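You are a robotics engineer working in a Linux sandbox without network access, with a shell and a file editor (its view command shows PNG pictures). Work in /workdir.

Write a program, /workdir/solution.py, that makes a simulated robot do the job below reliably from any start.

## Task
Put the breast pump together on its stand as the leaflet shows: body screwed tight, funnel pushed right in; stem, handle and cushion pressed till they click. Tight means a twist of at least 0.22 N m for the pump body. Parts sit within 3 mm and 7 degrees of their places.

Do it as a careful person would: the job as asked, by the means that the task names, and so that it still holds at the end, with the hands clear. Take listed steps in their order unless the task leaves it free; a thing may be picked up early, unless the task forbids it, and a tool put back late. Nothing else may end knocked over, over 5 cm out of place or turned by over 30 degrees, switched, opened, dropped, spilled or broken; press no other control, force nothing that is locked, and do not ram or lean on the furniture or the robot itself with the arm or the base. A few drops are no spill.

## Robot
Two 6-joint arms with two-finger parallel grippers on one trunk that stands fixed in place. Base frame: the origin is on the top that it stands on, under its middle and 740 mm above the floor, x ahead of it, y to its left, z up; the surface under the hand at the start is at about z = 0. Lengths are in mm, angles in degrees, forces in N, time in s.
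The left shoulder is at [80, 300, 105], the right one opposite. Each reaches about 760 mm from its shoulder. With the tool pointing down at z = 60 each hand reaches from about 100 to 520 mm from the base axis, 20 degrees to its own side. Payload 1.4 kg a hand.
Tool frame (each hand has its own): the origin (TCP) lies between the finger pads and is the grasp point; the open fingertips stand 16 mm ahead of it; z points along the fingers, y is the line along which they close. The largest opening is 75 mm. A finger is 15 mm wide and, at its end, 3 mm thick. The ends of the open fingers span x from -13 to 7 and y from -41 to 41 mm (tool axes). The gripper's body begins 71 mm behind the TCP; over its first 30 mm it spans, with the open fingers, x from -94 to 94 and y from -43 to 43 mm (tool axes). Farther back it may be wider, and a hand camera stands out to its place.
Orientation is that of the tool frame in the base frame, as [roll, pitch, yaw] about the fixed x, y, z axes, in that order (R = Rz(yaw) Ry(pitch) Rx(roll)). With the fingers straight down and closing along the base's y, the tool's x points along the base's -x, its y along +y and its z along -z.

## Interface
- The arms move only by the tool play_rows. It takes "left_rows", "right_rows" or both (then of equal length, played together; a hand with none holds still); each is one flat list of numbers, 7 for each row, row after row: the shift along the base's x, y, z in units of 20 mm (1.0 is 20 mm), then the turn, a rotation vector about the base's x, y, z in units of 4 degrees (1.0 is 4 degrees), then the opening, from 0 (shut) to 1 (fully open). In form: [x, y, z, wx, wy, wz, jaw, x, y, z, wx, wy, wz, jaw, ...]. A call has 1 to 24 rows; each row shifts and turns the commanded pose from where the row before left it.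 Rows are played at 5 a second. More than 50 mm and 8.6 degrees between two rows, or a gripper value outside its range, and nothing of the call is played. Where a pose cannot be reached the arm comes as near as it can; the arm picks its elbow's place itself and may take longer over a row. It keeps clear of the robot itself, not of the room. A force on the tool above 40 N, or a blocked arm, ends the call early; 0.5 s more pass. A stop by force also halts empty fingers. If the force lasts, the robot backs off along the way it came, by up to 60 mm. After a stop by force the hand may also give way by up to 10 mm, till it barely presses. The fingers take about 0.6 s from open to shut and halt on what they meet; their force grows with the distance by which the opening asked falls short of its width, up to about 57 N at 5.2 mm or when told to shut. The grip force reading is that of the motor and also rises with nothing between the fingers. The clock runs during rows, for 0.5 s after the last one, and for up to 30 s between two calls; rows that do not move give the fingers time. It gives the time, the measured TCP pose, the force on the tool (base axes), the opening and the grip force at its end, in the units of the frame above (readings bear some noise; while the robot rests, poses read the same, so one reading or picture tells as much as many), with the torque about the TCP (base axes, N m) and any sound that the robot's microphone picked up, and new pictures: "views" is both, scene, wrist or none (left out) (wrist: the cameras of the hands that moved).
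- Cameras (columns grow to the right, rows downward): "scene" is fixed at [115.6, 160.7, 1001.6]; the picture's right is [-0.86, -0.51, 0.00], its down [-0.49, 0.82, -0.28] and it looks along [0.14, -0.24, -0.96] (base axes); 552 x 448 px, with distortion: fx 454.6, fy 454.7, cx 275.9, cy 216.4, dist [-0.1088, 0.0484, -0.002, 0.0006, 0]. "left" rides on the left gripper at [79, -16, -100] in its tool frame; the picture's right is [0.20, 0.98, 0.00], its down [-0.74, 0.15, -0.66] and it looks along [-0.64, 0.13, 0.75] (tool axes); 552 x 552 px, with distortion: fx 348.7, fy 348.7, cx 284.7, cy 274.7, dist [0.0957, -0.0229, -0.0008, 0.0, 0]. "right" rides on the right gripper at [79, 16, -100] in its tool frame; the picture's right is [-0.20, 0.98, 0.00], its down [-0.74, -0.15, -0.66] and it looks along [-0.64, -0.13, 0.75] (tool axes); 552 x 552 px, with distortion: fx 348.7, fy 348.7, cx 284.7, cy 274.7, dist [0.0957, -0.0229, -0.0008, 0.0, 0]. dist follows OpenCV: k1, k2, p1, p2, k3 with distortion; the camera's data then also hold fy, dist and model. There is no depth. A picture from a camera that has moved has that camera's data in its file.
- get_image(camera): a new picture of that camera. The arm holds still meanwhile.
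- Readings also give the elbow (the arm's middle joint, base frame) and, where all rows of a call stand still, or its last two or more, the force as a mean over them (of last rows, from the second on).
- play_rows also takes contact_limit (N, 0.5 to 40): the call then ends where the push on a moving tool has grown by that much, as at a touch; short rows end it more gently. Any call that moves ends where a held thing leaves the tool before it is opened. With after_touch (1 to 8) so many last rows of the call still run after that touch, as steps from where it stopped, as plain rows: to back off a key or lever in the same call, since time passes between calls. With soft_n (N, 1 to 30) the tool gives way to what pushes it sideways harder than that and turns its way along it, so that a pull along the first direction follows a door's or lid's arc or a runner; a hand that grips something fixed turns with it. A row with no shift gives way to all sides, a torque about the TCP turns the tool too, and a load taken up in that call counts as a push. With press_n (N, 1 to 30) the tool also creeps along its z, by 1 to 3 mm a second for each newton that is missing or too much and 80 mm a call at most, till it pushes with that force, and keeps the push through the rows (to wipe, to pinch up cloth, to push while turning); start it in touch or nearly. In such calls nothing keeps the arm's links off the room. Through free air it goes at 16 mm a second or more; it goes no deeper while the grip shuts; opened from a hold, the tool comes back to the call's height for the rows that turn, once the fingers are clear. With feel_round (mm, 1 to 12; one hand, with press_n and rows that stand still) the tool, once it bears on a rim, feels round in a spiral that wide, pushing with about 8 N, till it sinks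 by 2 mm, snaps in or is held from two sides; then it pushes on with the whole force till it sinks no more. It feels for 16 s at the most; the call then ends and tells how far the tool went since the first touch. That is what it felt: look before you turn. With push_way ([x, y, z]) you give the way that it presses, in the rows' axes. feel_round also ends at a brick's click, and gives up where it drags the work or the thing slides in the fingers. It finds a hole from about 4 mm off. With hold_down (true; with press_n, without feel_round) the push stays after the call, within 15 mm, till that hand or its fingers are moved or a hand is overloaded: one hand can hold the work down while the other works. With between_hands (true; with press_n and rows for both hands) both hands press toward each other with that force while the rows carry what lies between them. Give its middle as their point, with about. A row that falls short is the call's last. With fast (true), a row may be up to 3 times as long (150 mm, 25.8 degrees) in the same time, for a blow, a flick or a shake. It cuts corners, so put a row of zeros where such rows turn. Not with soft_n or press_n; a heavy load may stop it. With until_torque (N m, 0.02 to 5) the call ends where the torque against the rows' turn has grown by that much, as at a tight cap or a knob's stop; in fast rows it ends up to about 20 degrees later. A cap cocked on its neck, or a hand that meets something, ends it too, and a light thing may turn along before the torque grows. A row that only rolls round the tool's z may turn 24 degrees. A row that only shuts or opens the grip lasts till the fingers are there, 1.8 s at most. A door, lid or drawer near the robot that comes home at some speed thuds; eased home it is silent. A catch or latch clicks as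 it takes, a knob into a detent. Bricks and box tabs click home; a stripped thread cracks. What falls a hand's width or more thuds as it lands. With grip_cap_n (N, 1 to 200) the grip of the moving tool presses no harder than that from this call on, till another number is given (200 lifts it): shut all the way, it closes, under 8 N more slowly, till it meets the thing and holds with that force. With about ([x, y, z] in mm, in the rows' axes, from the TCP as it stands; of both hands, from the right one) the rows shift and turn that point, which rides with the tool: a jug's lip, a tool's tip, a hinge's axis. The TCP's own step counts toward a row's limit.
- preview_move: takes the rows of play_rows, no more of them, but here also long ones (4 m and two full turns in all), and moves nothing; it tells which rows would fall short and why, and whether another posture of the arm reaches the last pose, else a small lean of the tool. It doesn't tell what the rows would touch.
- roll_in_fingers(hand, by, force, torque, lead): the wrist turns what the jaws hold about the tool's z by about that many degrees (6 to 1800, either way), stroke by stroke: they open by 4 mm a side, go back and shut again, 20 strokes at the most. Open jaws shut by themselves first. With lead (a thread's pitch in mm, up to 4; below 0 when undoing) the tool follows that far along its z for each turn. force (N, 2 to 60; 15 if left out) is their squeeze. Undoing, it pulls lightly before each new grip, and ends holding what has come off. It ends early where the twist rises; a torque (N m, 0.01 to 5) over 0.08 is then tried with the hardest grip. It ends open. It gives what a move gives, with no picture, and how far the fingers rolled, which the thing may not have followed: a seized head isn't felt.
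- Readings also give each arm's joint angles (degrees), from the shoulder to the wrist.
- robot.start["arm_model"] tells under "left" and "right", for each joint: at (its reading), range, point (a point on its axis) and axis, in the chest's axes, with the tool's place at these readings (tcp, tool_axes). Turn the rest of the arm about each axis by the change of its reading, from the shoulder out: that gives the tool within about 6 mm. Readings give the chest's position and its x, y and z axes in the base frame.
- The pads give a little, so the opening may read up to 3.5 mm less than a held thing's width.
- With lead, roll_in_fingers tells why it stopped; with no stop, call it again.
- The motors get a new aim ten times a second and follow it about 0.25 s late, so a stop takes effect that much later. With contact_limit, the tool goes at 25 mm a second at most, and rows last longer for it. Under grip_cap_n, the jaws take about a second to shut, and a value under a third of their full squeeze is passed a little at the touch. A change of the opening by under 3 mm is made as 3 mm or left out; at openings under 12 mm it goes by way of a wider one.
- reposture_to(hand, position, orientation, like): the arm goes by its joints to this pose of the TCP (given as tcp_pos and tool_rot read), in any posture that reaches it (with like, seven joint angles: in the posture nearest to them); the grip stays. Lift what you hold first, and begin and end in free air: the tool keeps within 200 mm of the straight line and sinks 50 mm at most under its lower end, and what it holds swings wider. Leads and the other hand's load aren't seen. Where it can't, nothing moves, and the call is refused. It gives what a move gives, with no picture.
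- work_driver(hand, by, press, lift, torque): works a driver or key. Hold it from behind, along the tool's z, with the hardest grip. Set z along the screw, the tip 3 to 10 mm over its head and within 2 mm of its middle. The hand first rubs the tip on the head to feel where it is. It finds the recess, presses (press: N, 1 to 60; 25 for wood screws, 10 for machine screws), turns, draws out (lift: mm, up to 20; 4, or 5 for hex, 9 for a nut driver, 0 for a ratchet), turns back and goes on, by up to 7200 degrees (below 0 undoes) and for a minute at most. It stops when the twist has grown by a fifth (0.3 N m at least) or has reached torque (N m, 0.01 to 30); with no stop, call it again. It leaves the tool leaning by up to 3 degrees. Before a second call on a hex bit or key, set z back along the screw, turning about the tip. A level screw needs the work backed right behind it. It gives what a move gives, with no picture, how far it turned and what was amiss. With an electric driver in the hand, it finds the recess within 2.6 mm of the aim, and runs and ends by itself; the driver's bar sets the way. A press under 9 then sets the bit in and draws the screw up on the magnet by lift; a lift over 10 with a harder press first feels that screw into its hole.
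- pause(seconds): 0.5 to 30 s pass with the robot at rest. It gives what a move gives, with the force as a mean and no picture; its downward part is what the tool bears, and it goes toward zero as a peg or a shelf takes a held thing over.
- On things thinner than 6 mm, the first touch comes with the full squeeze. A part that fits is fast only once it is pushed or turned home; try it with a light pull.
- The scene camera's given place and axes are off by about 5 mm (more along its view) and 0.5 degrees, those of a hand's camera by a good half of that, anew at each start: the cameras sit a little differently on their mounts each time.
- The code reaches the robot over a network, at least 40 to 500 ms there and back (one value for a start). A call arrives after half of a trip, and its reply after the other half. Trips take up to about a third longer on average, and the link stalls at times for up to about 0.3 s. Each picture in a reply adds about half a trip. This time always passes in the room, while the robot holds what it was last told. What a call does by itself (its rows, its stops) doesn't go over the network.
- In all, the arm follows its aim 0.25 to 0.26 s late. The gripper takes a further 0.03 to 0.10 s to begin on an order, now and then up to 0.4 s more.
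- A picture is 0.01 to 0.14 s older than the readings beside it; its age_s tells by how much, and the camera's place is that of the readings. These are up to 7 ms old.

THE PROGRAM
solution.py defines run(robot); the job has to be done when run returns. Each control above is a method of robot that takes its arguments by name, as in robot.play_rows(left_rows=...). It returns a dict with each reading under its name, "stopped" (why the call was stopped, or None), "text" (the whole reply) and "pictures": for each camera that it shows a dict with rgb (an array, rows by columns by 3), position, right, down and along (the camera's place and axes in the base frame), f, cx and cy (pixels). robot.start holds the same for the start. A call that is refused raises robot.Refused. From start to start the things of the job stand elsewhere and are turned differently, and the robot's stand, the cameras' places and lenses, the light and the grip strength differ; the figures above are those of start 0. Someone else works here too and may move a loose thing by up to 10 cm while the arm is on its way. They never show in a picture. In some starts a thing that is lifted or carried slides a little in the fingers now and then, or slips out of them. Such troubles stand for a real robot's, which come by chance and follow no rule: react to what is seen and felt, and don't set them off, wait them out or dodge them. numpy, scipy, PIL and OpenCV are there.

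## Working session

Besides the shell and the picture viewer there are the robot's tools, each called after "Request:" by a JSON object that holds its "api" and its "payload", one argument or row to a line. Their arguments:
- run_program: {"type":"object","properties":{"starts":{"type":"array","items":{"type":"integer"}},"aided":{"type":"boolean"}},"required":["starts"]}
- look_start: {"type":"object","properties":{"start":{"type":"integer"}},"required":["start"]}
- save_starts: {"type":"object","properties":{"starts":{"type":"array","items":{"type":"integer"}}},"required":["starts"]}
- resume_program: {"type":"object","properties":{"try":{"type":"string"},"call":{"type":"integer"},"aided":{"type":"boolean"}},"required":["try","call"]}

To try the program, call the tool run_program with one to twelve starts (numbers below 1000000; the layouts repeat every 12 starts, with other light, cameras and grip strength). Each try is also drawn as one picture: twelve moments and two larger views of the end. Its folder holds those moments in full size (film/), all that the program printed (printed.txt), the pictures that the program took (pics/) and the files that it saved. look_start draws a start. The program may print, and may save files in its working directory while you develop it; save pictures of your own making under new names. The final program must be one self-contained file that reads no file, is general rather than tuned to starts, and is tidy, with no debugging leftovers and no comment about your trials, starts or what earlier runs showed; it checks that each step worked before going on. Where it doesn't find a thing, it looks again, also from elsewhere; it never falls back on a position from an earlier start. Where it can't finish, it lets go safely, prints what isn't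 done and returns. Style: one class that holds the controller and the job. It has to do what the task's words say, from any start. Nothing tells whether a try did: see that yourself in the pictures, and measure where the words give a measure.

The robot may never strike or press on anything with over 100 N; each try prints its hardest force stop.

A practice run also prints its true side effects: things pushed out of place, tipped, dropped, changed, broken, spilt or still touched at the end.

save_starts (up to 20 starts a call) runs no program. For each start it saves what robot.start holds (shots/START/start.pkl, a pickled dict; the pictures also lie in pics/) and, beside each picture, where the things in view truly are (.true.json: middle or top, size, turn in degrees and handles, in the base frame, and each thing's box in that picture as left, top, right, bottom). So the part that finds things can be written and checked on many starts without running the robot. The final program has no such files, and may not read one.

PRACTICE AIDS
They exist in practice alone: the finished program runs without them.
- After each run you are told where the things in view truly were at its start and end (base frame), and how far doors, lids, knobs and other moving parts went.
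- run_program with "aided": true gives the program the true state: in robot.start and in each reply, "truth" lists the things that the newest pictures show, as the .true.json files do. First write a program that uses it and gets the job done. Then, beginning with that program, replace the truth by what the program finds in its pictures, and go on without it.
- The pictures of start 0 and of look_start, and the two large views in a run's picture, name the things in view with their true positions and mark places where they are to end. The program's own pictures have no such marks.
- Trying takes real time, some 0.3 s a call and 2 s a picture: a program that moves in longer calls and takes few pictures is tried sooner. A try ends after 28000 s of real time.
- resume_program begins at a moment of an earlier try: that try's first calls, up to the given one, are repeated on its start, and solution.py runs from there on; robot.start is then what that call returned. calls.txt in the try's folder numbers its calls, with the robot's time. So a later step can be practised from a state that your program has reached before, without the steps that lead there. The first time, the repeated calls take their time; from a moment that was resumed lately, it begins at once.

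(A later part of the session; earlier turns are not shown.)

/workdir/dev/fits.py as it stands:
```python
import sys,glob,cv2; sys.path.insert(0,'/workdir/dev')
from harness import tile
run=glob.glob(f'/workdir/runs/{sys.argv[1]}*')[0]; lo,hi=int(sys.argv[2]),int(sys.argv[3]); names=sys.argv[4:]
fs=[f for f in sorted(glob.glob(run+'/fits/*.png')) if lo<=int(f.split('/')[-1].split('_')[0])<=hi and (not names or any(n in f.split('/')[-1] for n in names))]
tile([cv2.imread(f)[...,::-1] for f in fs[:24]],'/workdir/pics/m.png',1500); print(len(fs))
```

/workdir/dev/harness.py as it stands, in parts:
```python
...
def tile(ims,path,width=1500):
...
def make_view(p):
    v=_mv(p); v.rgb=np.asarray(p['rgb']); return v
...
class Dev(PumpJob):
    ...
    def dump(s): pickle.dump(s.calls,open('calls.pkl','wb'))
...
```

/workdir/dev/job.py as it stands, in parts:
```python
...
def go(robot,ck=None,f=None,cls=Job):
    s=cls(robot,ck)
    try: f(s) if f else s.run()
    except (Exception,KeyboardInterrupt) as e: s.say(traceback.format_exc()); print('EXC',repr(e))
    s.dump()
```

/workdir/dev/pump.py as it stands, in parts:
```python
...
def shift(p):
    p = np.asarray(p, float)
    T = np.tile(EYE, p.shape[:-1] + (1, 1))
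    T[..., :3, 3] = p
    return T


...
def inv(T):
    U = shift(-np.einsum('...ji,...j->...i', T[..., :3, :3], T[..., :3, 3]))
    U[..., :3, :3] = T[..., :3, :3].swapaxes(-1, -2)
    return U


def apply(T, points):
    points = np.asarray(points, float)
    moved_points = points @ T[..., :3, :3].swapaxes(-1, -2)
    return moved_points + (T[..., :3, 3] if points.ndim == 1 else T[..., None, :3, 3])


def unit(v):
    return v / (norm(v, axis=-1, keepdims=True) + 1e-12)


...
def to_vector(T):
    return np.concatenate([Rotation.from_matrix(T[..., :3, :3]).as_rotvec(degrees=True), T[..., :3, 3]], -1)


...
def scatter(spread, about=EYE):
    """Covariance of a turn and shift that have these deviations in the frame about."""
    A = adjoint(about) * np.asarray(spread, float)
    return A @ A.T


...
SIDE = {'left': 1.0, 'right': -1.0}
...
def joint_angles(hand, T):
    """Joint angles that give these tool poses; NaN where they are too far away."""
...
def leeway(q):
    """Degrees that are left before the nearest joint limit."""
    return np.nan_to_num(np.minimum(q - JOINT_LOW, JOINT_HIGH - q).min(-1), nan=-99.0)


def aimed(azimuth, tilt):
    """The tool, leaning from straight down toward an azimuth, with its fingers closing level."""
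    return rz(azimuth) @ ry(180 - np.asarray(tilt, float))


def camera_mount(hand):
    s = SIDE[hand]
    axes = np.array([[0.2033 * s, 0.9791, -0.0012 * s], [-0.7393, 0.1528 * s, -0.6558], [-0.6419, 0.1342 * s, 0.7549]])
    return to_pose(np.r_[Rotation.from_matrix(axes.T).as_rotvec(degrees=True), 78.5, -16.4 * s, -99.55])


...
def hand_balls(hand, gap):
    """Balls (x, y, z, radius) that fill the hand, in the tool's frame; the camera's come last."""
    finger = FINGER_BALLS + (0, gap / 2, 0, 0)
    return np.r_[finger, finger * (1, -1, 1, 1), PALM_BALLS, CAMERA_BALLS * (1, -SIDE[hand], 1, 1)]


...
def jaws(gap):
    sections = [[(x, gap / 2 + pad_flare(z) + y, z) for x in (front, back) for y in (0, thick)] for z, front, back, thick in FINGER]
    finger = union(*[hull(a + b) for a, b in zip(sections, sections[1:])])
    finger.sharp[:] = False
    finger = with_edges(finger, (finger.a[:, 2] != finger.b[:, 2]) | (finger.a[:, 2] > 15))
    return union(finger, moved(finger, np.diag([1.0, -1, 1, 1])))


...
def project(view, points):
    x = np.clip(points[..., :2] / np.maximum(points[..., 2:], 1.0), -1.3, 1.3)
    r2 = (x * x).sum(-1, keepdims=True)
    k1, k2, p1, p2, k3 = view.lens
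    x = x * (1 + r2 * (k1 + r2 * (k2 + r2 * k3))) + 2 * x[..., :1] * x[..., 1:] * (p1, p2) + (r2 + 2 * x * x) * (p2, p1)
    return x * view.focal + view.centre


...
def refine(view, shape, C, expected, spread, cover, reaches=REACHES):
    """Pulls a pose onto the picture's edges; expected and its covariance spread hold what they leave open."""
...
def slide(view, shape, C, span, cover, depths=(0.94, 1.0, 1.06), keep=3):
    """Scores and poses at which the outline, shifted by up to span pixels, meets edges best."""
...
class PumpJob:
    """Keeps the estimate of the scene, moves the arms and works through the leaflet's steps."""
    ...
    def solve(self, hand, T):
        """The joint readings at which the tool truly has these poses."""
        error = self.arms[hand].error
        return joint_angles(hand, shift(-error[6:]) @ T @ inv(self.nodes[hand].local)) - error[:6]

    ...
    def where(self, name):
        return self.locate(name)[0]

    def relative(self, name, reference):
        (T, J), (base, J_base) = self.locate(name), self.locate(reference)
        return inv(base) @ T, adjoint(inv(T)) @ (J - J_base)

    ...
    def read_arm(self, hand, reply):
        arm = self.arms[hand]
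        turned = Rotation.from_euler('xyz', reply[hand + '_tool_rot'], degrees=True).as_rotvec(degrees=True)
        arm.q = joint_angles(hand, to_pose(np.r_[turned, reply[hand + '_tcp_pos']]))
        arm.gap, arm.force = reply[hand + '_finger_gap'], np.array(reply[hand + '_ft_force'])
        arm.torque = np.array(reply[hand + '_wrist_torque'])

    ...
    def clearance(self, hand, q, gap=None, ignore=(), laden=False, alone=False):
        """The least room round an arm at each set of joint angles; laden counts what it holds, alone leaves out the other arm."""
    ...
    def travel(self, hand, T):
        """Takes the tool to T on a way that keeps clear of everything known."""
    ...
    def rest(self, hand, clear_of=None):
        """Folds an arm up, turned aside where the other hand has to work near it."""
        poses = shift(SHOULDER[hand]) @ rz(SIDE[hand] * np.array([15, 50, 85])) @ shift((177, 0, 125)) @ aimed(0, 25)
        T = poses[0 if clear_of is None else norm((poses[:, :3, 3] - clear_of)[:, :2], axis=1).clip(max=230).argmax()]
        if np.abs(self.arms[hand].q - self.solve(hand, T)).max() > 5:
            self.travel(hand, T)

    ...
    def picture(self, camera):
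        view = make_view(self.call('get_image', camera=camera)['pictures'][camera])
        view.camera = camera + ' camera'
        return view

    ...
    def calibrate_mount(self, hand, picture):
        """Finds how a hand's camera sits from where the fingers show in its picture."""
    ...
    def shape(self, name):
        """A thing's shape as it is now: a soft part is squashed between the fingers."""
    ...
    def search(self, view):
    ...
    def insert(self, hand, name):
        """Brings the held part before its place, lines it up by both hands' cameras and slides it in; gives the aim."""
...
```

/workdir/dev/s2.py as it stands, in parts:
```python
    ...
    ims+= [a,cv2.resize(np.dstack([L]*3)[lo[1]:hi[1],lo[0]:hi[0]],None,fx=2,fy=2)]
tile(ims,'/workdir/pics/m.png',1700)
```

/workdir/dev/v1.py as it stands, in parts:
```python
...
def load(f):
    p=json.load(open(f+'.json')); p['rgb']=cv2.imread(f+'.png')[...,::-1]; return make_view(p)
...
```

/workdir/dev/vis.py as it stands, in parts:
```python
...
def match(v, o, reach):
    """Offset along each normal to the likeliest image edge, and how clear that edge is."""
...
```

View /workdir/runs/040_start47/film.png

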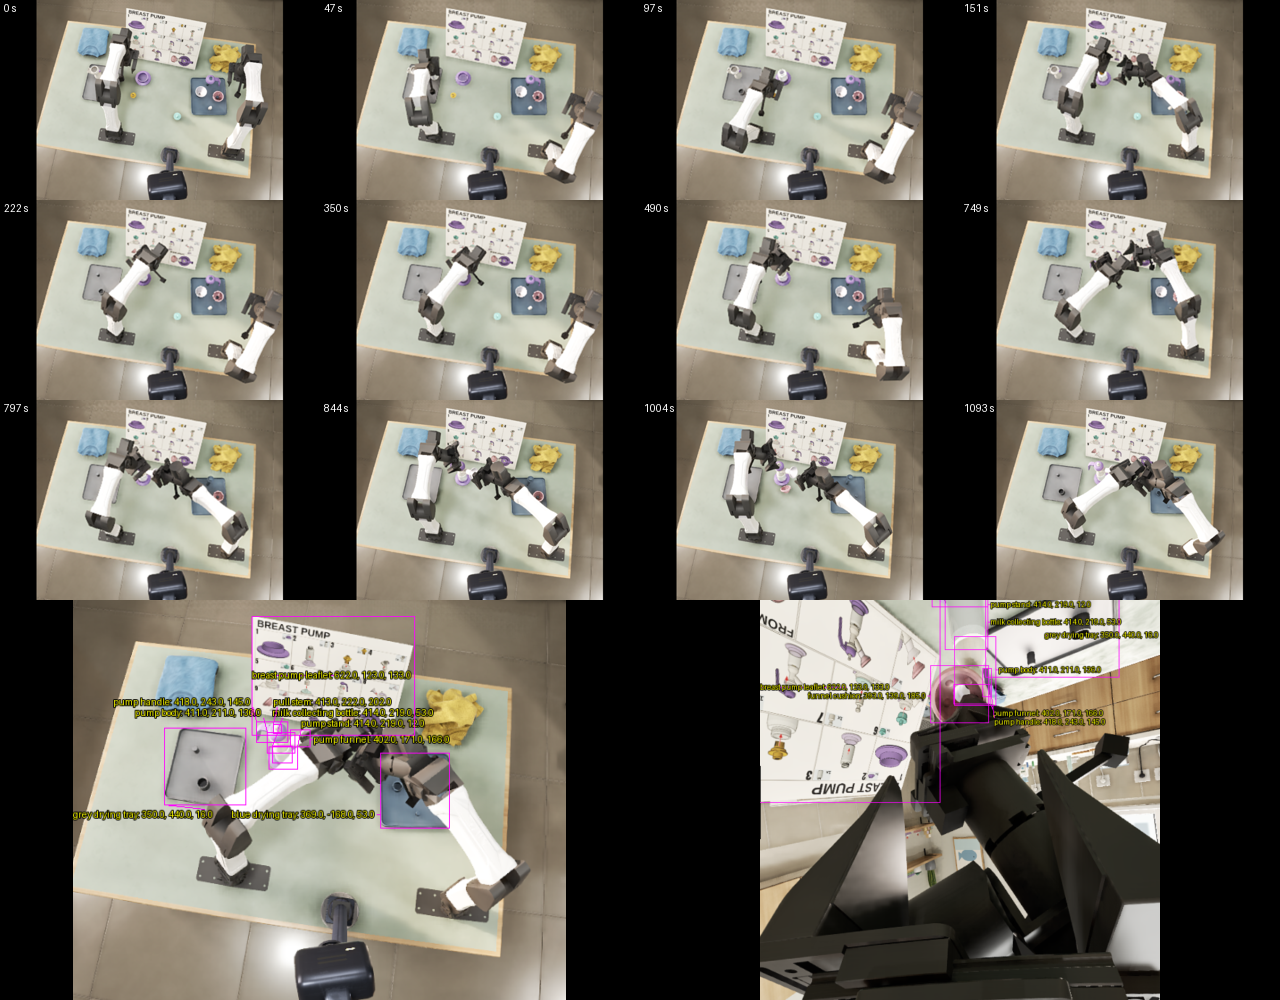

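```bash
cd /workdir; cat > dev/cl.py <<'E'
import sys,pickle,glob
sys.path.insert(0,'/workdir/dev')
import numpy as np
np.set_printoptions(precision=1,suppress=True,linewidth=200)
run=glob.glob(f'/workdir/runs/{sys.argv[1]}*')[0]; C=pickle.load(open(run+'/calls.pkl','rb'))
import re
first=int(re.match(r'\[(\d+)\]',open(run+'/log.txt').readline()).group(1))
off=int(sys.argv[5]) if len(sys.argv)>5 else 0
h=sys.argv[4]
for n in range(int(sys.argv[2]),int(sys.argv[3])+1):
    c,a,L=C[n-off]
    if c=='get_image': print(n,'img',a['camera']); continue
    r=np.array(a.get(h+'_rows',[0]*7)).reshape(-1,7)
    print(n,len(r),'cmd',r[:,:3].sum(0)*20,f'jaw{r[-1,6]*75:.0f}','pos',np.array(L[h+'_tcp_pos']),'F',np.array(L[h+'_ft_force']),'gap',L[h+'_finger_gap'],L[h+'_finger_force'],(L['stopped'] or '')[:60],L.get('heard',''))
E
python3 dev/cl.py 040_start47 453 487 right 397; python3 dev/cl.py 040_start47 505 518 right 397
```

```text
453 6 cmd [ 13.9   7.6 -29.4] jaw75 pos [ 353.5 -223.7   77.8] F [-3.7  0.2 -0.2] gap 74.5 0.0  
454 img right
455 2 cmd [ 0.5 -0.4 -0.7] jaw75 pos [ 354.5 -224.8   77.8] F [-2.4  0.4 -0.9] gap 74.5 0.0  
456 4 cmd [  0.6   0.1 -32. ] jaw75 pos [ 359.  -222.    48.9] F [-0.6 -0.5  9.3] gap 74.5 0.0  
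457 img right
458 2 cmd [-1.7 -0.7 -5.6] jaw75 pos [ 359.7 -220.1   46.6] F [-4.8 -2.2 15.6] gap 74.2 0.1  
459 2 cmd [-2.6 -2.3 -2.8] jaw75 pos [ 360.  -218.8   45.3] F [-5.4 -2.8 19.7] gap 74.2 0.1  
460 2 cmd [-2.9 -2.4 -1.9] jaw75 pos [ 360.3 -218.7   43.9] F [-4.2 -3.3 20.8] gap 74.5 0.1  
461 2 cmd [-3.5 -0.3 -0.9] jaw75 pos [ 359.3 -218.6   42.4] F [-5.6 -4.6 19.4] gap 74.2 0.1  
462 2 cmd [-2.8 -0.8 -0. ] jaw75 pos [ 358.3 -218.5   41.8] F [-3.2 -2.2 20.7] gap 74.5 0.0  
463 2 cmd [-0.  -0.3 -0. ] jaw75 pos [ 358.7 -218.3   42.1] F [-4.2 -3.3 19.7] gap 74.2 0.0  
464 2 cmd [-0.2 -0.4 -0.2] jaw75 pos [ 358.7 -218.2   42.1] F [-3.  -3.6 21.2] gap 74.5 0.0  
465 4 cmd [0. 0. 0.] jaw55 pos [ 358.3 -219.3   42.1] F [-1.5  0.3  3.1] gap 59.2 0.4 stopped in row 1 (right hand): the force on the tool passed  
466 13 cmd [-0.8 -0.2 35. ] jaw55 pos [ 354.2 -221.7   59.9] F [ 0.3  0.1 -2.2] gap 54.5 1.5 stopped in row 8 (right hand): the held thing left the tool; 
467 1 cmd [0 0 0] jaw0 pos [ 354.1 -221.8   59.6] F [ 1.   0.3 -0.8] gap 54.5 1.4  
468 4 cmd [0. 0. 0.] jaw75 pos [ 354.1 -221.8   59.5] F [ 0.2 -0.6  0.1] gap 74.5 0.1  
469 6 cmd [-0.8 -0.3 29.6] jaw75 pos [ 353.1 -222.1   88.6] F [ 0.5  1.  -1.9] gap 74.5 0.0  
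470 img scene
471 6 cmd [-11.1  -6.4  15.7] jaw75 pos [ 343.  -229.   104.5] F [1.  0.2 2.2] gap 74.5 0.1  
472 img right
473 5 cmd [ 15.    5.  -28.5] jaw75 pos [ 358.6 -222.6   76.5] F [-3.1 -0.3 -0.5] gap 74.5 0.0  
474 img right
475 2 cmd [-1.2 -0.8  0.7] jaw75 pos [ 357.4 -223.2   77.2] F [2.4 0.4 0.5] gap 74.5 0.0  
476 4 cmd [  0.7   0.2 -32. ] jaw75 pos [ 358.7 -221.8   47.7] F [1.6 0.  7.8] gap 74.5 0.0  
477 img right
478 2 cmd [-0.3 -0.4 -4.8] jaw75 pos [ 361.1 -218.7   45.7] F [-6.1 -1.2 12.4] gap 74.5 0.1  
479 2 cmd [-1.9 -2.5 -2.1] jaw75 pos [ 360.6 -218.    45.7] F [-3.  -2.9 17.1] gap 74.5 0.2  
480 2 cmd [-1.6 -2.9 -2.1] jaw75 pos [ 360.5 -218.4   44.6] F [-6.6 -3.1 18.7] gap 74.5 0.0  
481 2 cmd [-2.1 -0.4 -1.3] jaw75 pos [ 360.1 -218.3   43.6] F [-5.1 -1.5 20.3] gap 74.5 0.1  
482 2 cmd [-1.8 -0.4 -0.7] jaw75 pos [ 359.5 -218.5   43. ] F [-6.1 -3.6 19.8] gap 74.5 0.0  
483 2 cmd [-1.5 -0.1 -0.4] jaw75 pos [ 359.6 -218.2   42.8] F [-4.1 -1.7 21.1] gap 74.5 0.0  
484 2 cmd [-1.5 -0.2 -0.2] jaw75 pos [ 358.3 -217.8   42.4] F [-5.7 -2.6 20.3] gap 74.5 0.0  
485 4 cmd [0. 0. 0.] jaw55 pos [ 357.5 -219.2   40.6] F [-0.6 -0.9  1.8] gap 54.5 1.2 stopped in row 4 (right hand): the held thing left the tool; 
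486 13 cmd [-0.8 -0.2 35. ] jaw55 pos [ 355.  -220.    73.4] F [ 0.   0.8 -2.1] gap 54.8 1.8  
487 img right
505 4 cmd [0. 0. 0.] jaw75 pos [376.2 116.  189.8] F [-0.3 -0.4  0.5] gap 75.0 0.1  
506 5 cmd [-10.  -22.5  17. ] jaw75 pos [365.6  95.5 206.3] F [-1.4 -0.7 -1.1] gap 75.0 0.1  
507 4 cmd [0. 0. 0.] jaw33 pos [365.1  95.1 206.3] F [-1.4 -1.4 -0.6] gap 32.8 0.0  
508 3 cmd [ 3.  11.3 -4.9] jaw33 pos [368.9 106.2 200.9] F [2.2 0.7 0.8] gap 32.8 0.0  
509 img right
510 5 cmd [  6.9  15.5 -10.7] jaw33 pos [376.7 122.5 200.1] F [-2.  -2.6  3.1] gap 32.8 0.4  
511 2 cmd [ 1.3  0.8 -5.7] jaw33 pos [378.5 126.5 201.6] F [-3.1 -3.2  3.9] gap 32.8 0.9  
512 2 cmd [-0.1 -2.3 -6. ] jaw33 pos [378.9 125.9 200.5] F [-5.3 -4.8  5. ] gap 32.8 0.7  
513 2 cmd [ 0.7 -0.8 -2.8] jaw33 pos [378.5 126.7 200.4] F [-2.8 -4.   6.5] gap 32.8 0.8  
514 2 cmd [ 1.2 -1.  -2.1] jaw33 pos [380.5 126.9 200.5] F [-1.6 -2.8  7.7] gap 32.8 0.7  
515 2 cmd [ 0.8 -0.3 -0.2] jaw33 pos [381.3 127.2 200.5] F [-4.3 -5.2  5.9] gap 32.8 0.4  
516 2 cmd [ 0.5 -0.3  0.1] jaw33 pos [381.1 127.6 200.8] F [-3.4 -4.3  6.5] gap 32.8 0.5  
517 2 cmd [ 0.1 -1.  -1.1] jaw33 pos [383.  126.5 200.7] F [-2.6 -2.   8.4] gap 32.8 0.4  
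518 1 cmd [0 0 0] jaw0 pos [383.  126.2 200.2] F [-2.3 -3.   7.6] gap 32.8 0.9  
```

```bash
cd /workdir; python3 dev/fits.py 040_start47 452 510 cushion; ls runs/040_start47/pics | head -80 | tr '\n' ' '
```

```text
14
446_scene.json 446_scene.png 447_scene.json 447_scene.png 450_right.json 450_right.png 452_right.json 452_right.png 455_right.json 455_right.png 459_right.json 459_right.png 461_right.json 461_right.png 463_left.json 463_left.png 466_right.json 466_right.png 467_left.json 467_left.png 471_right.json 471_right.png 472_left.json 472_left.png 474_left.json 474_left.png 478_left.json 478_left.png 498_right.json 498_right.png 499_scene.json 499_scene.png 500_scene.json 500_scene.png 503_right.json 503_right.png 505_right.json 505_right.png 508_right.json 508_right.png 521_scene.json 521_scene.png 523_right.json 523_right.png 525_right.json 525_right.png 528_right.json 528_right.png 538_right.json 538_right.png 540_right.json 540_right.png 542_left.json 542_left.png 550_right.json 550_right.png 551_left.json 551_left.png 555_right.json 555_right.png 556_left.json 556_left.png 561_right.json 561_right.png 571_left.json 571_left.png 572_left.json 572_left.png 575_left.json 575_left.png 598_scene.json 598_scene.png 601_right.json 601_right.png 604_scene.json 604_scene.png 607_left.json 607_left.png 609_left.json 609_left.png 
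```

```bash
cd /workdir; cat > dev/mp.py <<'E'
import sys,glob,cv2,numpy as np
# mp.py RUN n1 n2 ...  (numbers of the pics files); wrist pictures are shown upright
run=glob.glob(f'/workdir/runs/{sys.argv[1]}*')[0]; ims=[]
for n in sys.argv[2:]:
    f=glob.glob(f'{run}/pics/{int(n):03d}_*.png')[0]; im=cv2.imread(f)
    if 'scene' not in f: im=im[::-1,::-1]
    im=cv2.copyMakeBorder(np.ascontiguousarray(im),0,552-im.shape[0],0,0,0); cv2.putText(im,f.split('/')[-1],(5,15),0,.5,(0,255,255)); ims.append(im)
while len(ims)%3 and len(ims)>3: ims.append(ims[0]*0)
cv2.imwrite('/workdir/pics/m.png',np.vstack([np.hstack(ims[k:k+3]) for k in range(0,len(ims),3)]))
E
python3 dev/mp.py 040_start47 505 508 528 555 556 561; head -3 runs/040_start47/calls.txt | cut -c1-200; sed -n '455,460p' runs/040_start47/calls.txt | cut -c1-160
```

```text
1 0.7 s get_image
2 8.6 s play_rows
3 11.8 s play_rows
455 859.1 s play_rows
456 860.9 s play_rows
457 861.3 s get_image
458 862.9 s play_rows
459 864.2 s play_rows
460 865.6 s play_rows
```

View /workdir/pics/m.png

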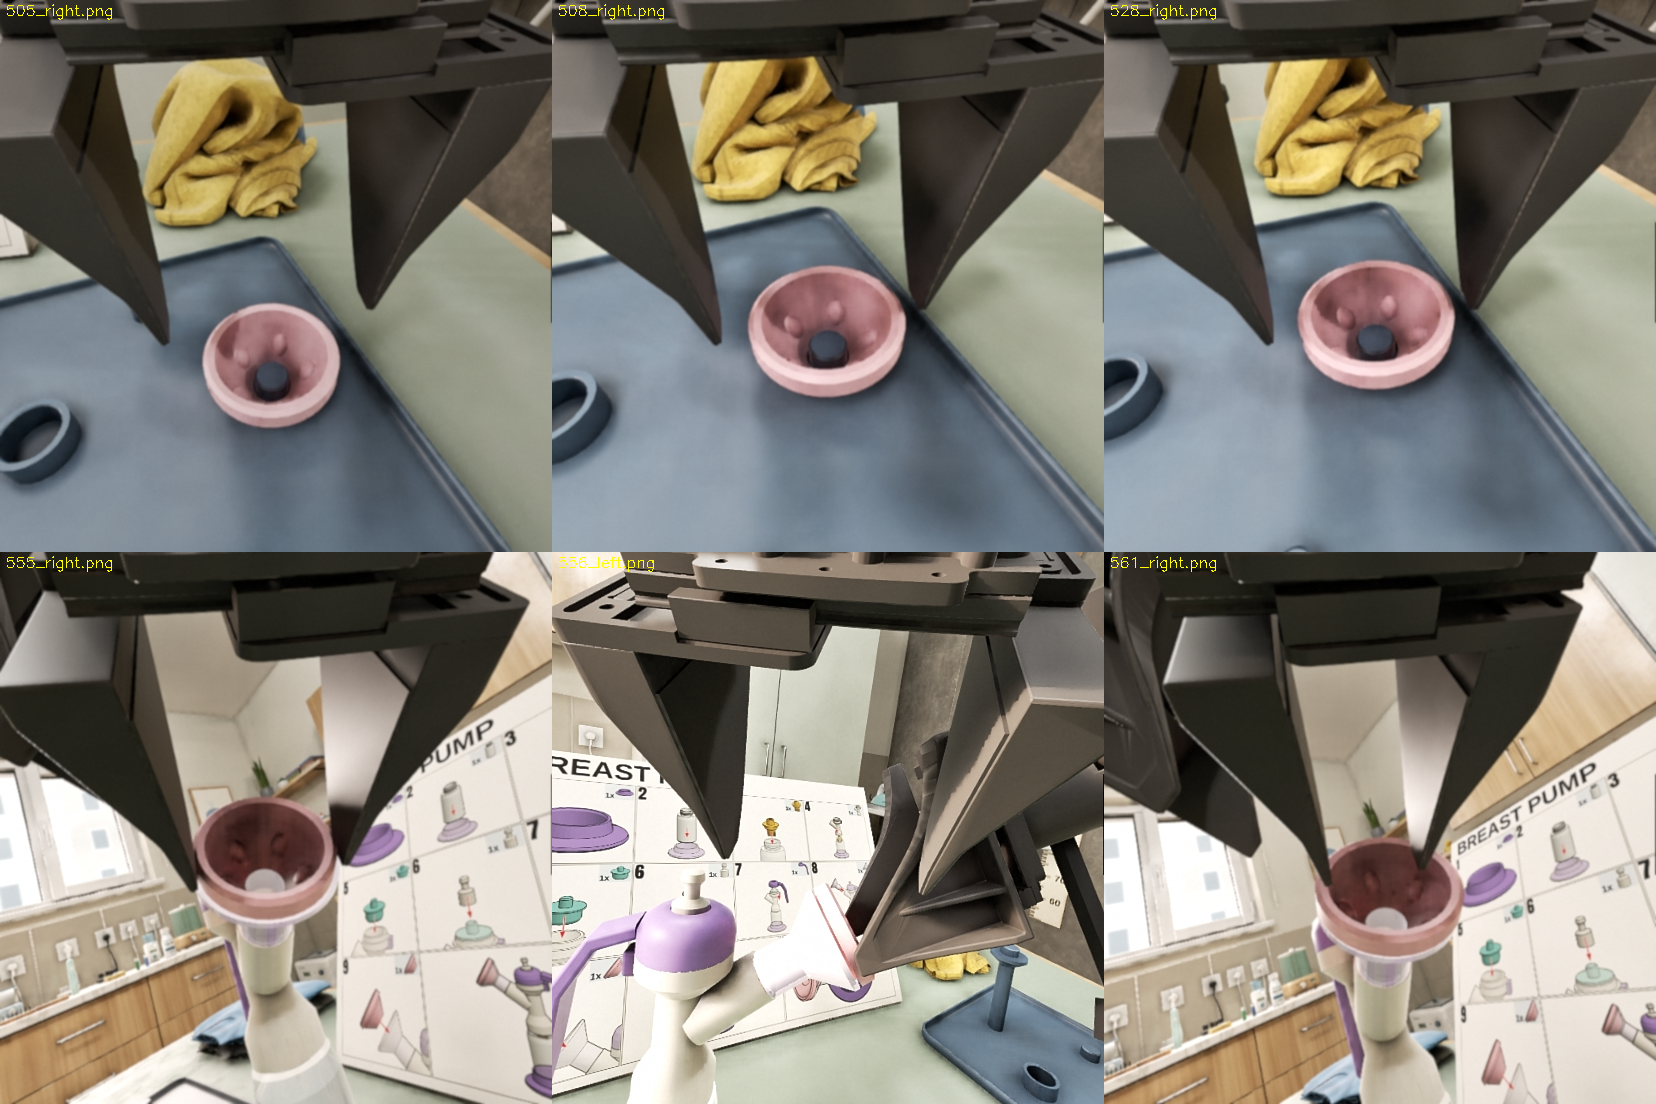

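```bash
cd /workdir; cat > /tmp/t.py <<'E'
import sys,pickle
sys.path.insert(0,'/workdir/dev')
from harness import *
C=pickle.load(open('runs/040_start47/calls.pkl','rb'))
ck=pickle.load(open('runs/040_start47/ck448.pkl','rb'))
s=PumpJob.__new__(PumpJob); s.__dict__.update(ck)
for n in (455,456,458,460,462,464,475,480,484):
    L=C[n-397][2]; s.read_arm('right',L); a=s.arms['right']; T=s.where('right')
    F,M=a.force,a.torque
    r=np.cross(F,M*1000)/(F@F); r=r+F/F[2]*(60-r[2])
    peg=apply(inv(T)@s.where('blue tray'),(-2,68,106))
    print(n,F,M*100,'contact (tool)',T[:3,:3].T@r,'peg top (tool)',peg,'room',s.clearance('right',a.q[None],75,['cushion','funnel','handle']))
E
python3 /tmp/t.py
```

```text
455 [-2.4  0.4 -0.9] [ 1.  0. -3.] contact (tool) [-166.4  -32.9  -43.3] peg top (tool) [-74.8  64.2 -22.1] room [22.]
456 [-0.6 -0.5  9.3] [ 44. -66.  -5.] contact (tool) [-72.   46.8 -51.7] peg top (tool) [-74.7  61.8 -49.4] room [9.2]
458 [-4.8 -2.2 15.6] [  91. -127.    1.] contact (tool) [-68.7  51.6 -51. ] peg top (tool) [-74.9  60.4 -50.5] room [8.7]
460 [-4.2 -3.3 20.8] [ 120. -173.    6.] contact (tool) [-75.1  53.2 -49.9] peg top (tool) [-74.4  59.7 -53.1] room [7.7]
462 [-3.2 -2.2 20.7] [ 125. -173.   -1.] contact (tool) [-78.1  58.2 -50.6] peg top (tool) [-75.8  59.6 -56.1] room [8.7]
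464 [-3.  -3.6 21.2] [ 128. -158.   -7.] contact (tool) [-70.   54.3 -51.3] peg top (tool) [-75.6  59.2 -55.6] room [8.4]
475 [2.4 0.4 0.5] [1. 1. 0.] contact (tool) [-276.3   45.2  -33.4] peg top (tool) [-74.7  59.5 -22.6] room [21.8]
480 [-6.6 -3.1 18.7] [ 119. -183.    7.] contact (tool) [-82.7  54.1 -50.7] peg top (tool) [-75.4  56.3 -53.9] room [7.7]
484 [-5.7 -2.6 20.3] [ 122. -187.    8.] contact (tool) [-80.2  53.8 -51.7] peg top (tool) [-76.9  56.3 -56.7] room [8.9]
```

```bash
cd /workdir; cat > solution.py <<'E'
import sys; sys.path.insert(0,'/workdir/dev')
from job import *
def f(s):
    for hand in SIDE: s.calibrate_mount(hand, s.robot.start['pictures'][hand])
    s.rest('left'); s.rest('right')
    out=[]
    # left camera looks level toward -y; right hand points down, turned about z
    for tilt,az,gap in ((0,0,75),(0,90,75),(0,-90,75),(0,45,75),(70,90,75),(0,90,10)):
        TR=shift((300,-110,170))@aimed(az,tilt)
        s.arms['right'].opening=gap
        s.travel('right',TR)
        point=apply(TR,(-35,0,-55))
        best=None
        for tl in (40,45,50,55,60):
            T=shift(point)@aimed(-90,tl)@shift(-apply(camera_mount('left'),290*unit(np.array([0,-0.3,1]))))
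            if leeway(s.solve('left',T))>2: best=T
        s.travel('left',best)
        v=s.picture('left')
        out.append((v.rgb,v.focal,v.centre,v.lens,s.relative('right','left camera')[0],s.arms['right'].gap))
    pickle.dump(out,open('hand.pkl','wb'))
def run(robot): go(robot,f=f)
E
```

```text
(no output)
```

Request:
{"api": "run_program", "payload": {
  "starts": [0],
  "aided": true
}}

```text
start 0: the program ran to its end; ended at 19 s after 8 calls; force stops 0; side effects: none; picture: runs/041_start0/film.png
truly, at the start (base frame, mm): pump stand middle [407.0, -47.0, 12.0], turned -99.0 degrees; milk collecting bottle middle [405.0, 180.0, 52.0], turned -90.0 degrees; duckbill valve middle [316.0, 194.0, 23.0], turned -164.0 degrees; pump diaphragm middle [294.0, -163.0, 15.0], turned -10.0 degrees; pump funnel middle [354.0, -282.0, 39.0], turned -91.0 degrees; pump body middle [395.0, 285.0, 51.0], turned -90.0 degrees; pull stem middle [276.0, -338.0, 21.0], turned -91.0 degrees; pump handle middle [415.0, -355.0, 56.0], turned -91.0 degrees; funnel cushion middle [339.0, -384.0, 19.0], turned -91.0 degrees; blue drying tray middle [348.0, -334.0, 53.0], turned -91.0 degrees; grey drying tray middle [350.0, 240.0, 16.0], turned -90.0 degrees; folded blue t-shirt middle [594.0, 344.0, 30.0], turned 91.0 degrees; folded grey t-shirt middle [598.0, 351.0, 10.0], turned 89.0 degrees; yellow whale t-shirt middle [604.0, -447.0, 33.0], its own corners (two of the hem, then the upper outer ends) [[692.0, -412.0, 13.0], [610.0, -407.0, 2.0], [527.0, -379.0, 4.0], [639.0, -539.0, 1.0]], the middle of its top edge [523.0, -485.0, 6.0], 21% lying open; breast pump leaflet middle [621.0, 5.0, 133.0], turned -87.0 degrees
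truly, at the end (base frame, mm): pump stand middle [407.0, -47.0, 12.0], turned -99.0 degrees; milk collecting bottle middle [405.0, 180.0, 52.0], turned -90.0 degrees; duckbill valve middle [316.0, 194.0, 23.0], turned -164.0 degrees; pump diaphragm middle [294.0, -163.0, 15.0], turned -10.0 degrees; pump funnel middle [354.0, -282.0, 39.0], turned -91.0 degrees; pump body middle [395.0, 285.0, 51.0], turned -90.0 degrees; pull stem middle [276.0, -338.0, 21.0], turned -91.0 degrees; pump handle middle [415.0, -355.0, 56.0], turned -91.0 degrees; funnel cushion middle [339.0, -384.0, 19.0], turned -91.0 degrees; blue drying tray middle [348.0, -334.0, 53.0], turned -91.0 degrees; grey drying tray middle [350.0, 240.0, 16.0], turned -90.0 degrees; breast pump leaflet middle [621.0, 5.0, 133.0], turned -87.0 degrees
EXC Trouble('the right arm cannot reach that far')
```

```bash
cd /workdir; cat > solution.py <<'E'
import sys; sys.path.insert(0,'/workdir/dev')
from job import *
def f(s):
    for hand in SIDE: s.calibrate_mount(hand, s.robot.start['pictures'][hand])
    out=[]
    for tilt,az,gap in ((10,0,75),(10,80,75),(10,-60,75),(10,40,75),(60,60,75),(10,80,10)):
        TR=shift((330,-130,150))@aimed(az,tilt)
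        s.arms['right'].opening=gap
        point=apply(TR,(-35,0,-55))
        best=None
        for tl in (30,35,40,45,50,55):
            T=shift(point)@aimed(-80,tl)@shift(-apply(camera_mount('left'),330*unit(np.array([0,-0.3,1]))))
            if leeway(s.solve('left',T))>2: best=T
        try:
            s.travel('right',TR); s.travel('left',best)
        except Exception as e: print(e); continue
        v=s.picture('left')
        out.append((v.rgb,v.focal,v.centre,v.lens,s.relative('right','left camera')[0],s.arms['right'].gap))
    pickle.dump(out,open('hand.pkl','wb'))
def run(robot): go(robot,f=f)
E
cat > /tmp/t.py <<'E'
import sys; sys.path.insert(0,'/workdir/dev')
from pump import *
for tilt,az,gap in ((10,0,75),(10,80,75),(10,-60,75),(10,40,75),(60,60,75),(10,80,10)):
    TR=shift((330,-130,150))@aimed(az,tilt); point=apply(TR,(-35,0,-55))
    print(leeway(joint_angles('right',TR)),[int(leeway(joint_angles('left',shift(point)@aimed(-80,tl)@shift(-apply(camera_mount('left'),330*unit(np.array([0,-0.3,1]))))))) for tl in (30,35,40,45,50,55)])
E
python3 /tmp/t.py
```

```text
13.459318669712673 [-99, -99, -6, 9, 20, 30]
11.793703749384079 [-99, -99, -3, 8, 18, 27]
4.7974190594624275 [-99, -99, -4, 11, 23, 33]
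14.818076933867943 [-99, -99, -4, 8, 18, 28]
35.33938720834628 [-99, -99, 1, 14, 25, 36]
11.793703749384079 [-99, -99, -3, 8, 18, 27]
```

Request:
{"api": "run_program", "payload": {
  "starts": [3],
  "aided": true
}}

```text
start 3: the program ran to its end; ended at 36 s after 18 calls; force stops 0; side effects: none; picture: runs/042_start3/film.png
truly, at the start (base frame, mm): pump stand middle [223.0, -57.0, 12.0], turned -46.0 degrees; milk collecting bottle middle [305.0, 180.0, 52.0], turned -90.0 degrees; duckbill valve middle [126.0, 105.0, 19.0], turned -170.0 degrees; pump diaphragm middle [234.0, -170.0, 15.0], turned -67.0 degrees; pump funnel middle [255.0, -318.0, 39.0], turned -80.0 degrees; pump body middle [295.0, 285.0, 51.0], turned -90.0 degrees; pull stem middle [189.0, -387.0, 21.0], turned -80.0 degrees; pump handle middle [329.0, -379.0, 56.0], turned -80.0 degrees; funnel cushion middle [259.0, -421.0, 19.0], turned -80.0 degrees; folded blue t-shirt middle [494.0, 344.0, 30.0], turned 91.0 degrees; folded grey t-shirt middle [498.0, 351.0, 10.0], turned 89.0 degrees; blue drying tray middle [259.0, -370.0, 53.0], turned -80.0 degrees; grey drying tray middle [250.0, 240.0, 16.0], turned -90.0 degrees; yellow whale t-shirt middle [504.0, -447.0, 33.0], its own corners (two of the hem, then the upper outer ends) [[592.0, -412.0, 13.0], [510.0, -407.0, 2.0], [427.0, -379.0, 4.0], [539.0, -539.0, 1.0]], the middle of its top edge [423.0, -485.0, 6.0], 21% lying open; breast pump leaflet middle [527.0, -29.0, 133.0], turned -85.0 degrees
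truly, at the end (base frame, mm): pump stand middle [223.0, -57.0, 12.0], turned -46.0 degrees; milk collecting bottle middle [305.0, 180.0, 52.0], turned -90.0 degrees; duckbill valve middle [126.0, 105.0, 19.0], turned -170.0 degrees; pump diaphragm middle [234.0, -170.0, 15.0], turned -67.0 degrees; pump funnel middle [255.0, -318.0, 39.0], turned -80.0 degrees; pump body middle [295.0, 285.0, 51.0], turned -90.0 degrees; pull stem middle [189.0, -387.0, 21.0], turned -80.0 degrees; pump handle middle [329.0, -379.0, 56.0], turned -80.0 degrees; funnel cushion middle [259.0, -421.0, 19.0], turned -80.0 degrees; breast pump leaflet middle [527.0, -29.0, 133.0], turned -85.0 degrees; blue drying tray middle [259.0, -370.0, 53.0], turned -80.0 degrees; grey drying tray middle [250.0, 240.0, 16.0], turned -90.0 degrees; yellow whale t-shirt middle [504.0, -447.0, 33.0], its own corners (two of the hem, then the upper outer ends) [[592.0, -412.0, 13.0], [510.0, -407.0, 2.0], [427.0, -379.0, 4.0], [539.0, -539.0, 1.0]], the middle of its top edge [423.0, -485.0, 6.0], 21% lying open; folded blue t-shirt middle [494.0, 344.0, 30.0], turned 91.0 degrees; folded grey t-shirt middle [498.0, 351.0, 10.0], turned 89.0 degrees
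```

```bash
cd /workdir; cat > dev/hv.py <<'E'
import sys,pickle
sys.path.insert(0,'/workdir/dev')
from harness import *
out=pickle.load(open('runs/042_start3/hand.pkl','rb')); ims=[]
bare=Record(balls=np.zeros((0,4)),solids=[])
for rgb,f,c,lens,C,gap in out:
    v=make_view(dict(rgb=rgb,f=f[0],fy=f[1],cx=c[0],cy=c[1],dist=lens)); sh=jaws(gap)
    sp=scatter((3,3,3,15,15,15))
    fits=[refine(v,sh,T,C,sp,bare,(8,6,4,3,2,1.5)) for _,T in slide(v,sh,C,45,bare,keep=6)]
    fit=max(fits,key=lambda f:f.quality); print(fit.quality,to_vector(inv(C)@fit.pose)); C=fit.pose
    B=hand_balls('right',gap); P=apply(C,B[:,:3]); px=project(v,P); z=2
    im=(255*(rgb/255.)**0.6).astype(np.uint8); im=cv2.resize(im,None,fx=z,fy=z,interpolation=cv2.INTER_CUBIC); m=np.zeros(im.shape[:2],np.uint8)
    for p,b,q in zip(px,B,P): cv2.circle(m,tuple(int(x) for x in p*z+.5),int(z*f[0]*b[3]/q[2]),1,-1)
    im[cv2.morphologyEx(m,cv2.MORPH_GRADIENT,np.ones((2,2),np.uint8))>0]=(255,0,0)
    mid=(px.min(0)+px.max(0))/2*z; im=np.pad(im,((300,300),(300,300),(0,0))); x,y=(mid+300).astype(int)
    ims.append(np.ascontiguousarray(im[y-250:y+250,x-270:x+270][::-1,::-1]))
tile(ims,'pics/m.png',1650)
E
python3 dev/hv.py
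```

```text
0.6478867513503104 [-0.3 -2.7  0.9  0.2 -1.   0.1]
0.7212808872315007 [ 2.6 -0.4  0.1 -2.  -1.6 -0.4]
0.7955415452576172 [-2.4  0.1  1.8  0.4  1.8 -2.7]
0.6164250714684012 [ 1.1 -2.5  0.1  0.9 -3.4 -0.2]
0.6737724450794563 [ 2.  -1.2 -2.6 -2.7 -2.6 -6.9]
0.696945097777024 [ 2.4 -0.8  1.3  4.  -1.1  0.4]
```

View /workdir/pics/m.png

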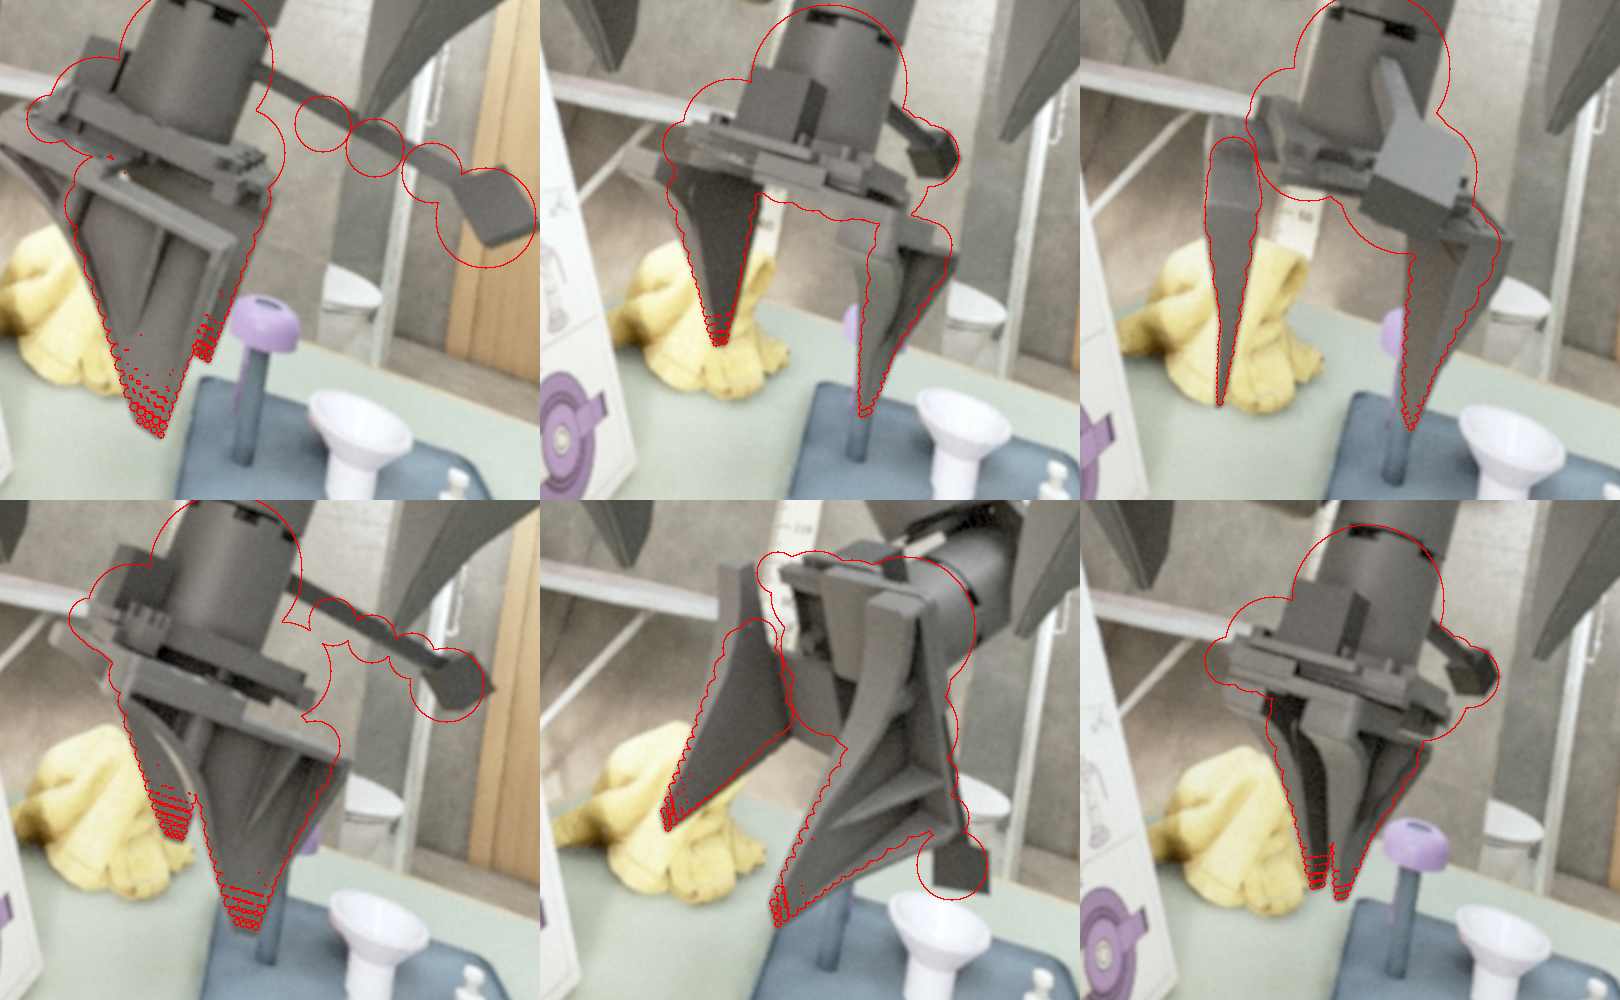

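```bash
cd /workdir; cat > /tmp/t.py <<'E'
import pickle,re,glob,numpy as np
np.set_printoptions(precision=1,suppress=True,linewidth=200)
for run in sorted(glob.glob('runs/039_*')):
    L=open(run+'/log.txt').read().split('\n'); C=pickle.load(open(run+'/calls.pkl','rb'))
    i=[k for k,l in enumerate(L) if 'GRASP cushion' in l]
    if not i: continue
    hand=L[i[0]].split()[3]; out=[]
    for l in L[i[0]:]:
        m=re.match(r'\[(\d+)\]',l)
        if not m: continue
        n=int(m.group(1))
        if '   gap' in l and not out: out.append(f"gap {C[n][2][hand+'_finger_gap']} f{C[n][2][hand+'_finger_force']} -> {C[n+1][2][hand+'_finger_gap']} f{C[n+1][2][hand+'_finger_force']}")
        if ' in cushion' in l: out.append(l.split('] ',1)[1][11:70])
        if ' handle q' in l and any('gap' in o for o in out[1:]) and not any(o[0]=='t' for o in out): out.append(l.split()[-1])
        if re.search(r'\] F\d+ ',l): last=l; 
        if re.search(r'\] F4 ',l) and not any(o[:2]=='F4' for o in out): out.append('F4'+l.split('F4 F')[1].split(']')[0])
    print(run[-2:],*out,sep=' | '); print('      ',re.sub(r' +',' ',last)[:170])
E
python3 /tmp/t.py; cat dev/fake.py
```

```text
46 | gap 54.0 f9.9 -> 44.4 f8.0 | 2.5 [1.2 2.3 0.1] F [-1.9 -2.6 -0.6] gap 44.0 | t0 | F4 [-0.4  0.1  1.7
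       [505] F16 F [-2.4 -7.8 7.9] [-0.09, 0.09, -0.02] off [ 1.9 3.1 -4.7] [-0.1 0. -0.4] gap 31.8 | H [3.8 7.5 9.2] [-2.1 -3.9 -0.9]
47 | gap 55.0 f9.0 -> 54.8 f8.2
       [505] F16 F [-2.4 -7.8 7.9] [-0.09, 0.09, -0.02] off [ 1.9 3.1 -4.7] [-0.1 0. -0.4] gap 31.8 | H [3.8 7.5 9.2] [-2.1 -3.9 -0.9]
48 | gap 54.4 f7.0 -> 45.6 f5.9 | 2.5 [1.3 3.4 0.3] F [ 0.2 -0.6  0.8] gap 44.8 | t0 | F4 [2.  0.6 1.8
       [525] F26 F [-10.4 -13.2 10.1] [0.03, 0.01, 0.07] off [ 1.9 3.9 -6.3] [-0. 0.4 -0.1] gap 31.2 | H [ 7.1 9.4 10.8] [-5.6 -4. -2.1]
49 | gap 54.2 f5.1 -> 50.6 f2.7 | 2.5 [0.5 2.6 0.5] F [ 0.5 -1.1  0.5] gap 46.8 | t0 | F4 [ 0.3 -2.   2.6
       [456] F19 F [-9.1 -9.1 9.1] [0.09, -0.06, 0.08] off [ 3.7 4.5 -3.7] [ 0.2 -0.4 -0.2] gap 32.4 | H [8.6 8.5 9.8] [-3.1 -2.3 -1.2]
50 | gap 54.1 f8.4 -> 44.5 f4.9 | 2.5 [1.6 2.8 0.4] F [-0.3  0.1  0.8] gap 44.5 | t0 | F4 [-1.5 -0.6  2.9
       [472] F16 F [-6. -8.2 7.2] [0.0, 0.06, -0.03] off [ 2.5 2.4 -4.1] [-0.2 -0.1 -0.2] gap 32.3 | H [7.1 5.5 7.6] [-2.7 -2. -0.8]
51 | gap 55.6 f8.1 -> 45.9 f5.5 | 2.5 [0.5 2.1 0.4] F [ 1.  -0.1  0.4] gap 46.0 | t2 | F4 [-0.2 -3.1  1.4
       [533] F22 F [ -2.9 -11.6 9.9] [0.01, 0.0, 0.05] off [ 3. 2.6 -4.7] [-0.7 -0.8 -0.5] gap 32.2 | H [2.4 8.7 8.3] [-3. -6.4 -1.8]
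52 | gap 54.0 f11.2 -> 44.0 f12.4 | 2.5 [0.7 4.5 0.2] F [-0.8  0.1  0.9] gap 42.1 | t0 | F4 [-0.4 -0.4  1.4
       [607] F4 F [-0.4 -0.4 1.4] [0.0, -0.03, -0.03] off [-0.4 -0. -2.9] [-0.3 0.2 0.1] gap 32.7 | H [-0.5 0.7 1. ] [-0.7 -1. -0.3]
54 | gap 55.7 f4.7 -> 53.2 f2.4 | 2.5 [0.8 2.4 0.4] F [0.6 1.7 2. ] gap 49.8 | t0 | F4 [-1.4  3.4  2.9
       [513] F8 F [-0.9 5.2 7.5] [0.05, 0.01, 0.05] off [ 2. -3.7 -1.7] [-0.4 -0.7 0.3] gap 31.9 | H [ 3.2 -1.8 4.3] [-1.7 0.9 -0.8]
55 | gap 54.0 f6.5 -> 50.9 f4.2 | 2.5 [1.9 3.8 1.3] F [-1.4 -2.2 -1.2] gap 48.3 | t0 | F4 [0.7 0.2 1.4
       [490] F19 F [ -4.7 -12.7 7.6] [0.07, -0.04, 0.02] off [ 2.1 3.6 -4.1] [ 0.2 -0.1 -0.1] gap 32.3 | H [ 1.2 10.2 12. ] [-1.5 -3.8 -0.7]
import sys,json,os; sys.path.insert(0,'/workdir/dev')
from job import *
class Fake:
    class Refused(Exception): pass
    def __init__(s,n):
        s.start=pickle.load(open(f'/workdir/shots/{n}/start.pkl','rb')); s.L={k:v for k,v in s.start.items()}; s.rows=0
        th={}
        for c in('left','right','scene'):
            for t in json.load(open(f'/workdir/shots/{n}/pics/000_{c}.true.json'))['things']: th[t['name']]=t
        s.start['truth']=s.L['truth']=list(th.values()); s.L.update(text='',stopped=None)
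        s.T={h:shift(s.start[h+'_tcp_pos']) for h in SIDE}
        for h in SIDE: s.T[h][:3,:3]=Rotation.from_euler('xyz',s.start[h+'_tool_rot'],degrees=True).as_matrix()
    def get_image(s,camera): return s.L
    def play_rows(s,**a):
        for h in SIDE:
            if h+'_rows' in a:
                for r in np.reshape(a[h+'_rows'],(-1,7)):
                    assert norm(r[:3])<2.5 and norm(r[3:6])<2.15
                    s.T[h][:3,3]+=20*r[:3]; s.T[h][:3,:3]=Rotation.from_rotvec(4*r[3:6],degrees=True).as_matrix()@s.T[h][:3,:3]; s.rows+=1
                s.L[h+'_finger_gap']=max(r[6]*75,s.job.width.get(h,0))
                s.L[h+'_tcp_pos']=s.T[h][:3,3].copy(); s.L[h+'_tool_rot']=Rotation.from_matrix(s.T[h][:3,:3]).as_euler('xyz',degrees=True)
        return dict(s.L)
class Kin(Job):
    width={}; total=0
    def say(s,*a):
        if a[0] in('GRASP','TURN','TWIST','TROUBLE') or 'Traceback' in str(a[0]): print(*a,file=s.out)
    def ck(s,*a): pass
    def calibrate_mount(s,*a): pass
    def look(s,c,*names): s.n+=1; s.pics=getattr(s,'pics',0)+1; return [True]*len(names)
    def grasp(s,name,grip,h): s.width[grip.hand]=grip.width; super().grasp(name,grip,h)
    def set_opening(s,h,o,**k):
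        if o>0: s.width[h]=0
        super().set_opening(h,o,**k)
    def bearing(s,h,T,way,f): return s.solve(h,T)
    def press(s,h,T,way,forces,holder=None): s.heard='snap'; s.n+=len(forces); return 24
    def tighten(s):
        n=s.n; super().tighten(); return s.n>n
    def check_place(s,h,name): s.nodes[name].local=PARTS[name].seat@rise(6*(name=='body'))@rz(heading((inv(PARTS[name].seat)@s.nodes[name].local)[:3,0]))
    def survey(s):
        if s.nodes['stand'].known: raise KeyboardInterrupt
        super().survey()
if __name__=='__main__':
    os.makedirs('/tmp/fake',exist_ok=True); os.chdir('/tmp/fake')
    for n in sys.argv[1:]:
        r=Fake(n); s=r.job=Kin(r); s.out=open(f'/tmp/fake/{n}.txt','w',buffering=1); t=time.process_time()
        try: s.run()
        except (Exception,KeyboardInterrupt) as e: s.say(traceback.format_exc())
        print(n,'calls',s.n,'pics',s.pics,'rows',r.rows,'cpu',round(time.process_time()-t),getattr(s,'done',[])[-1:])
```

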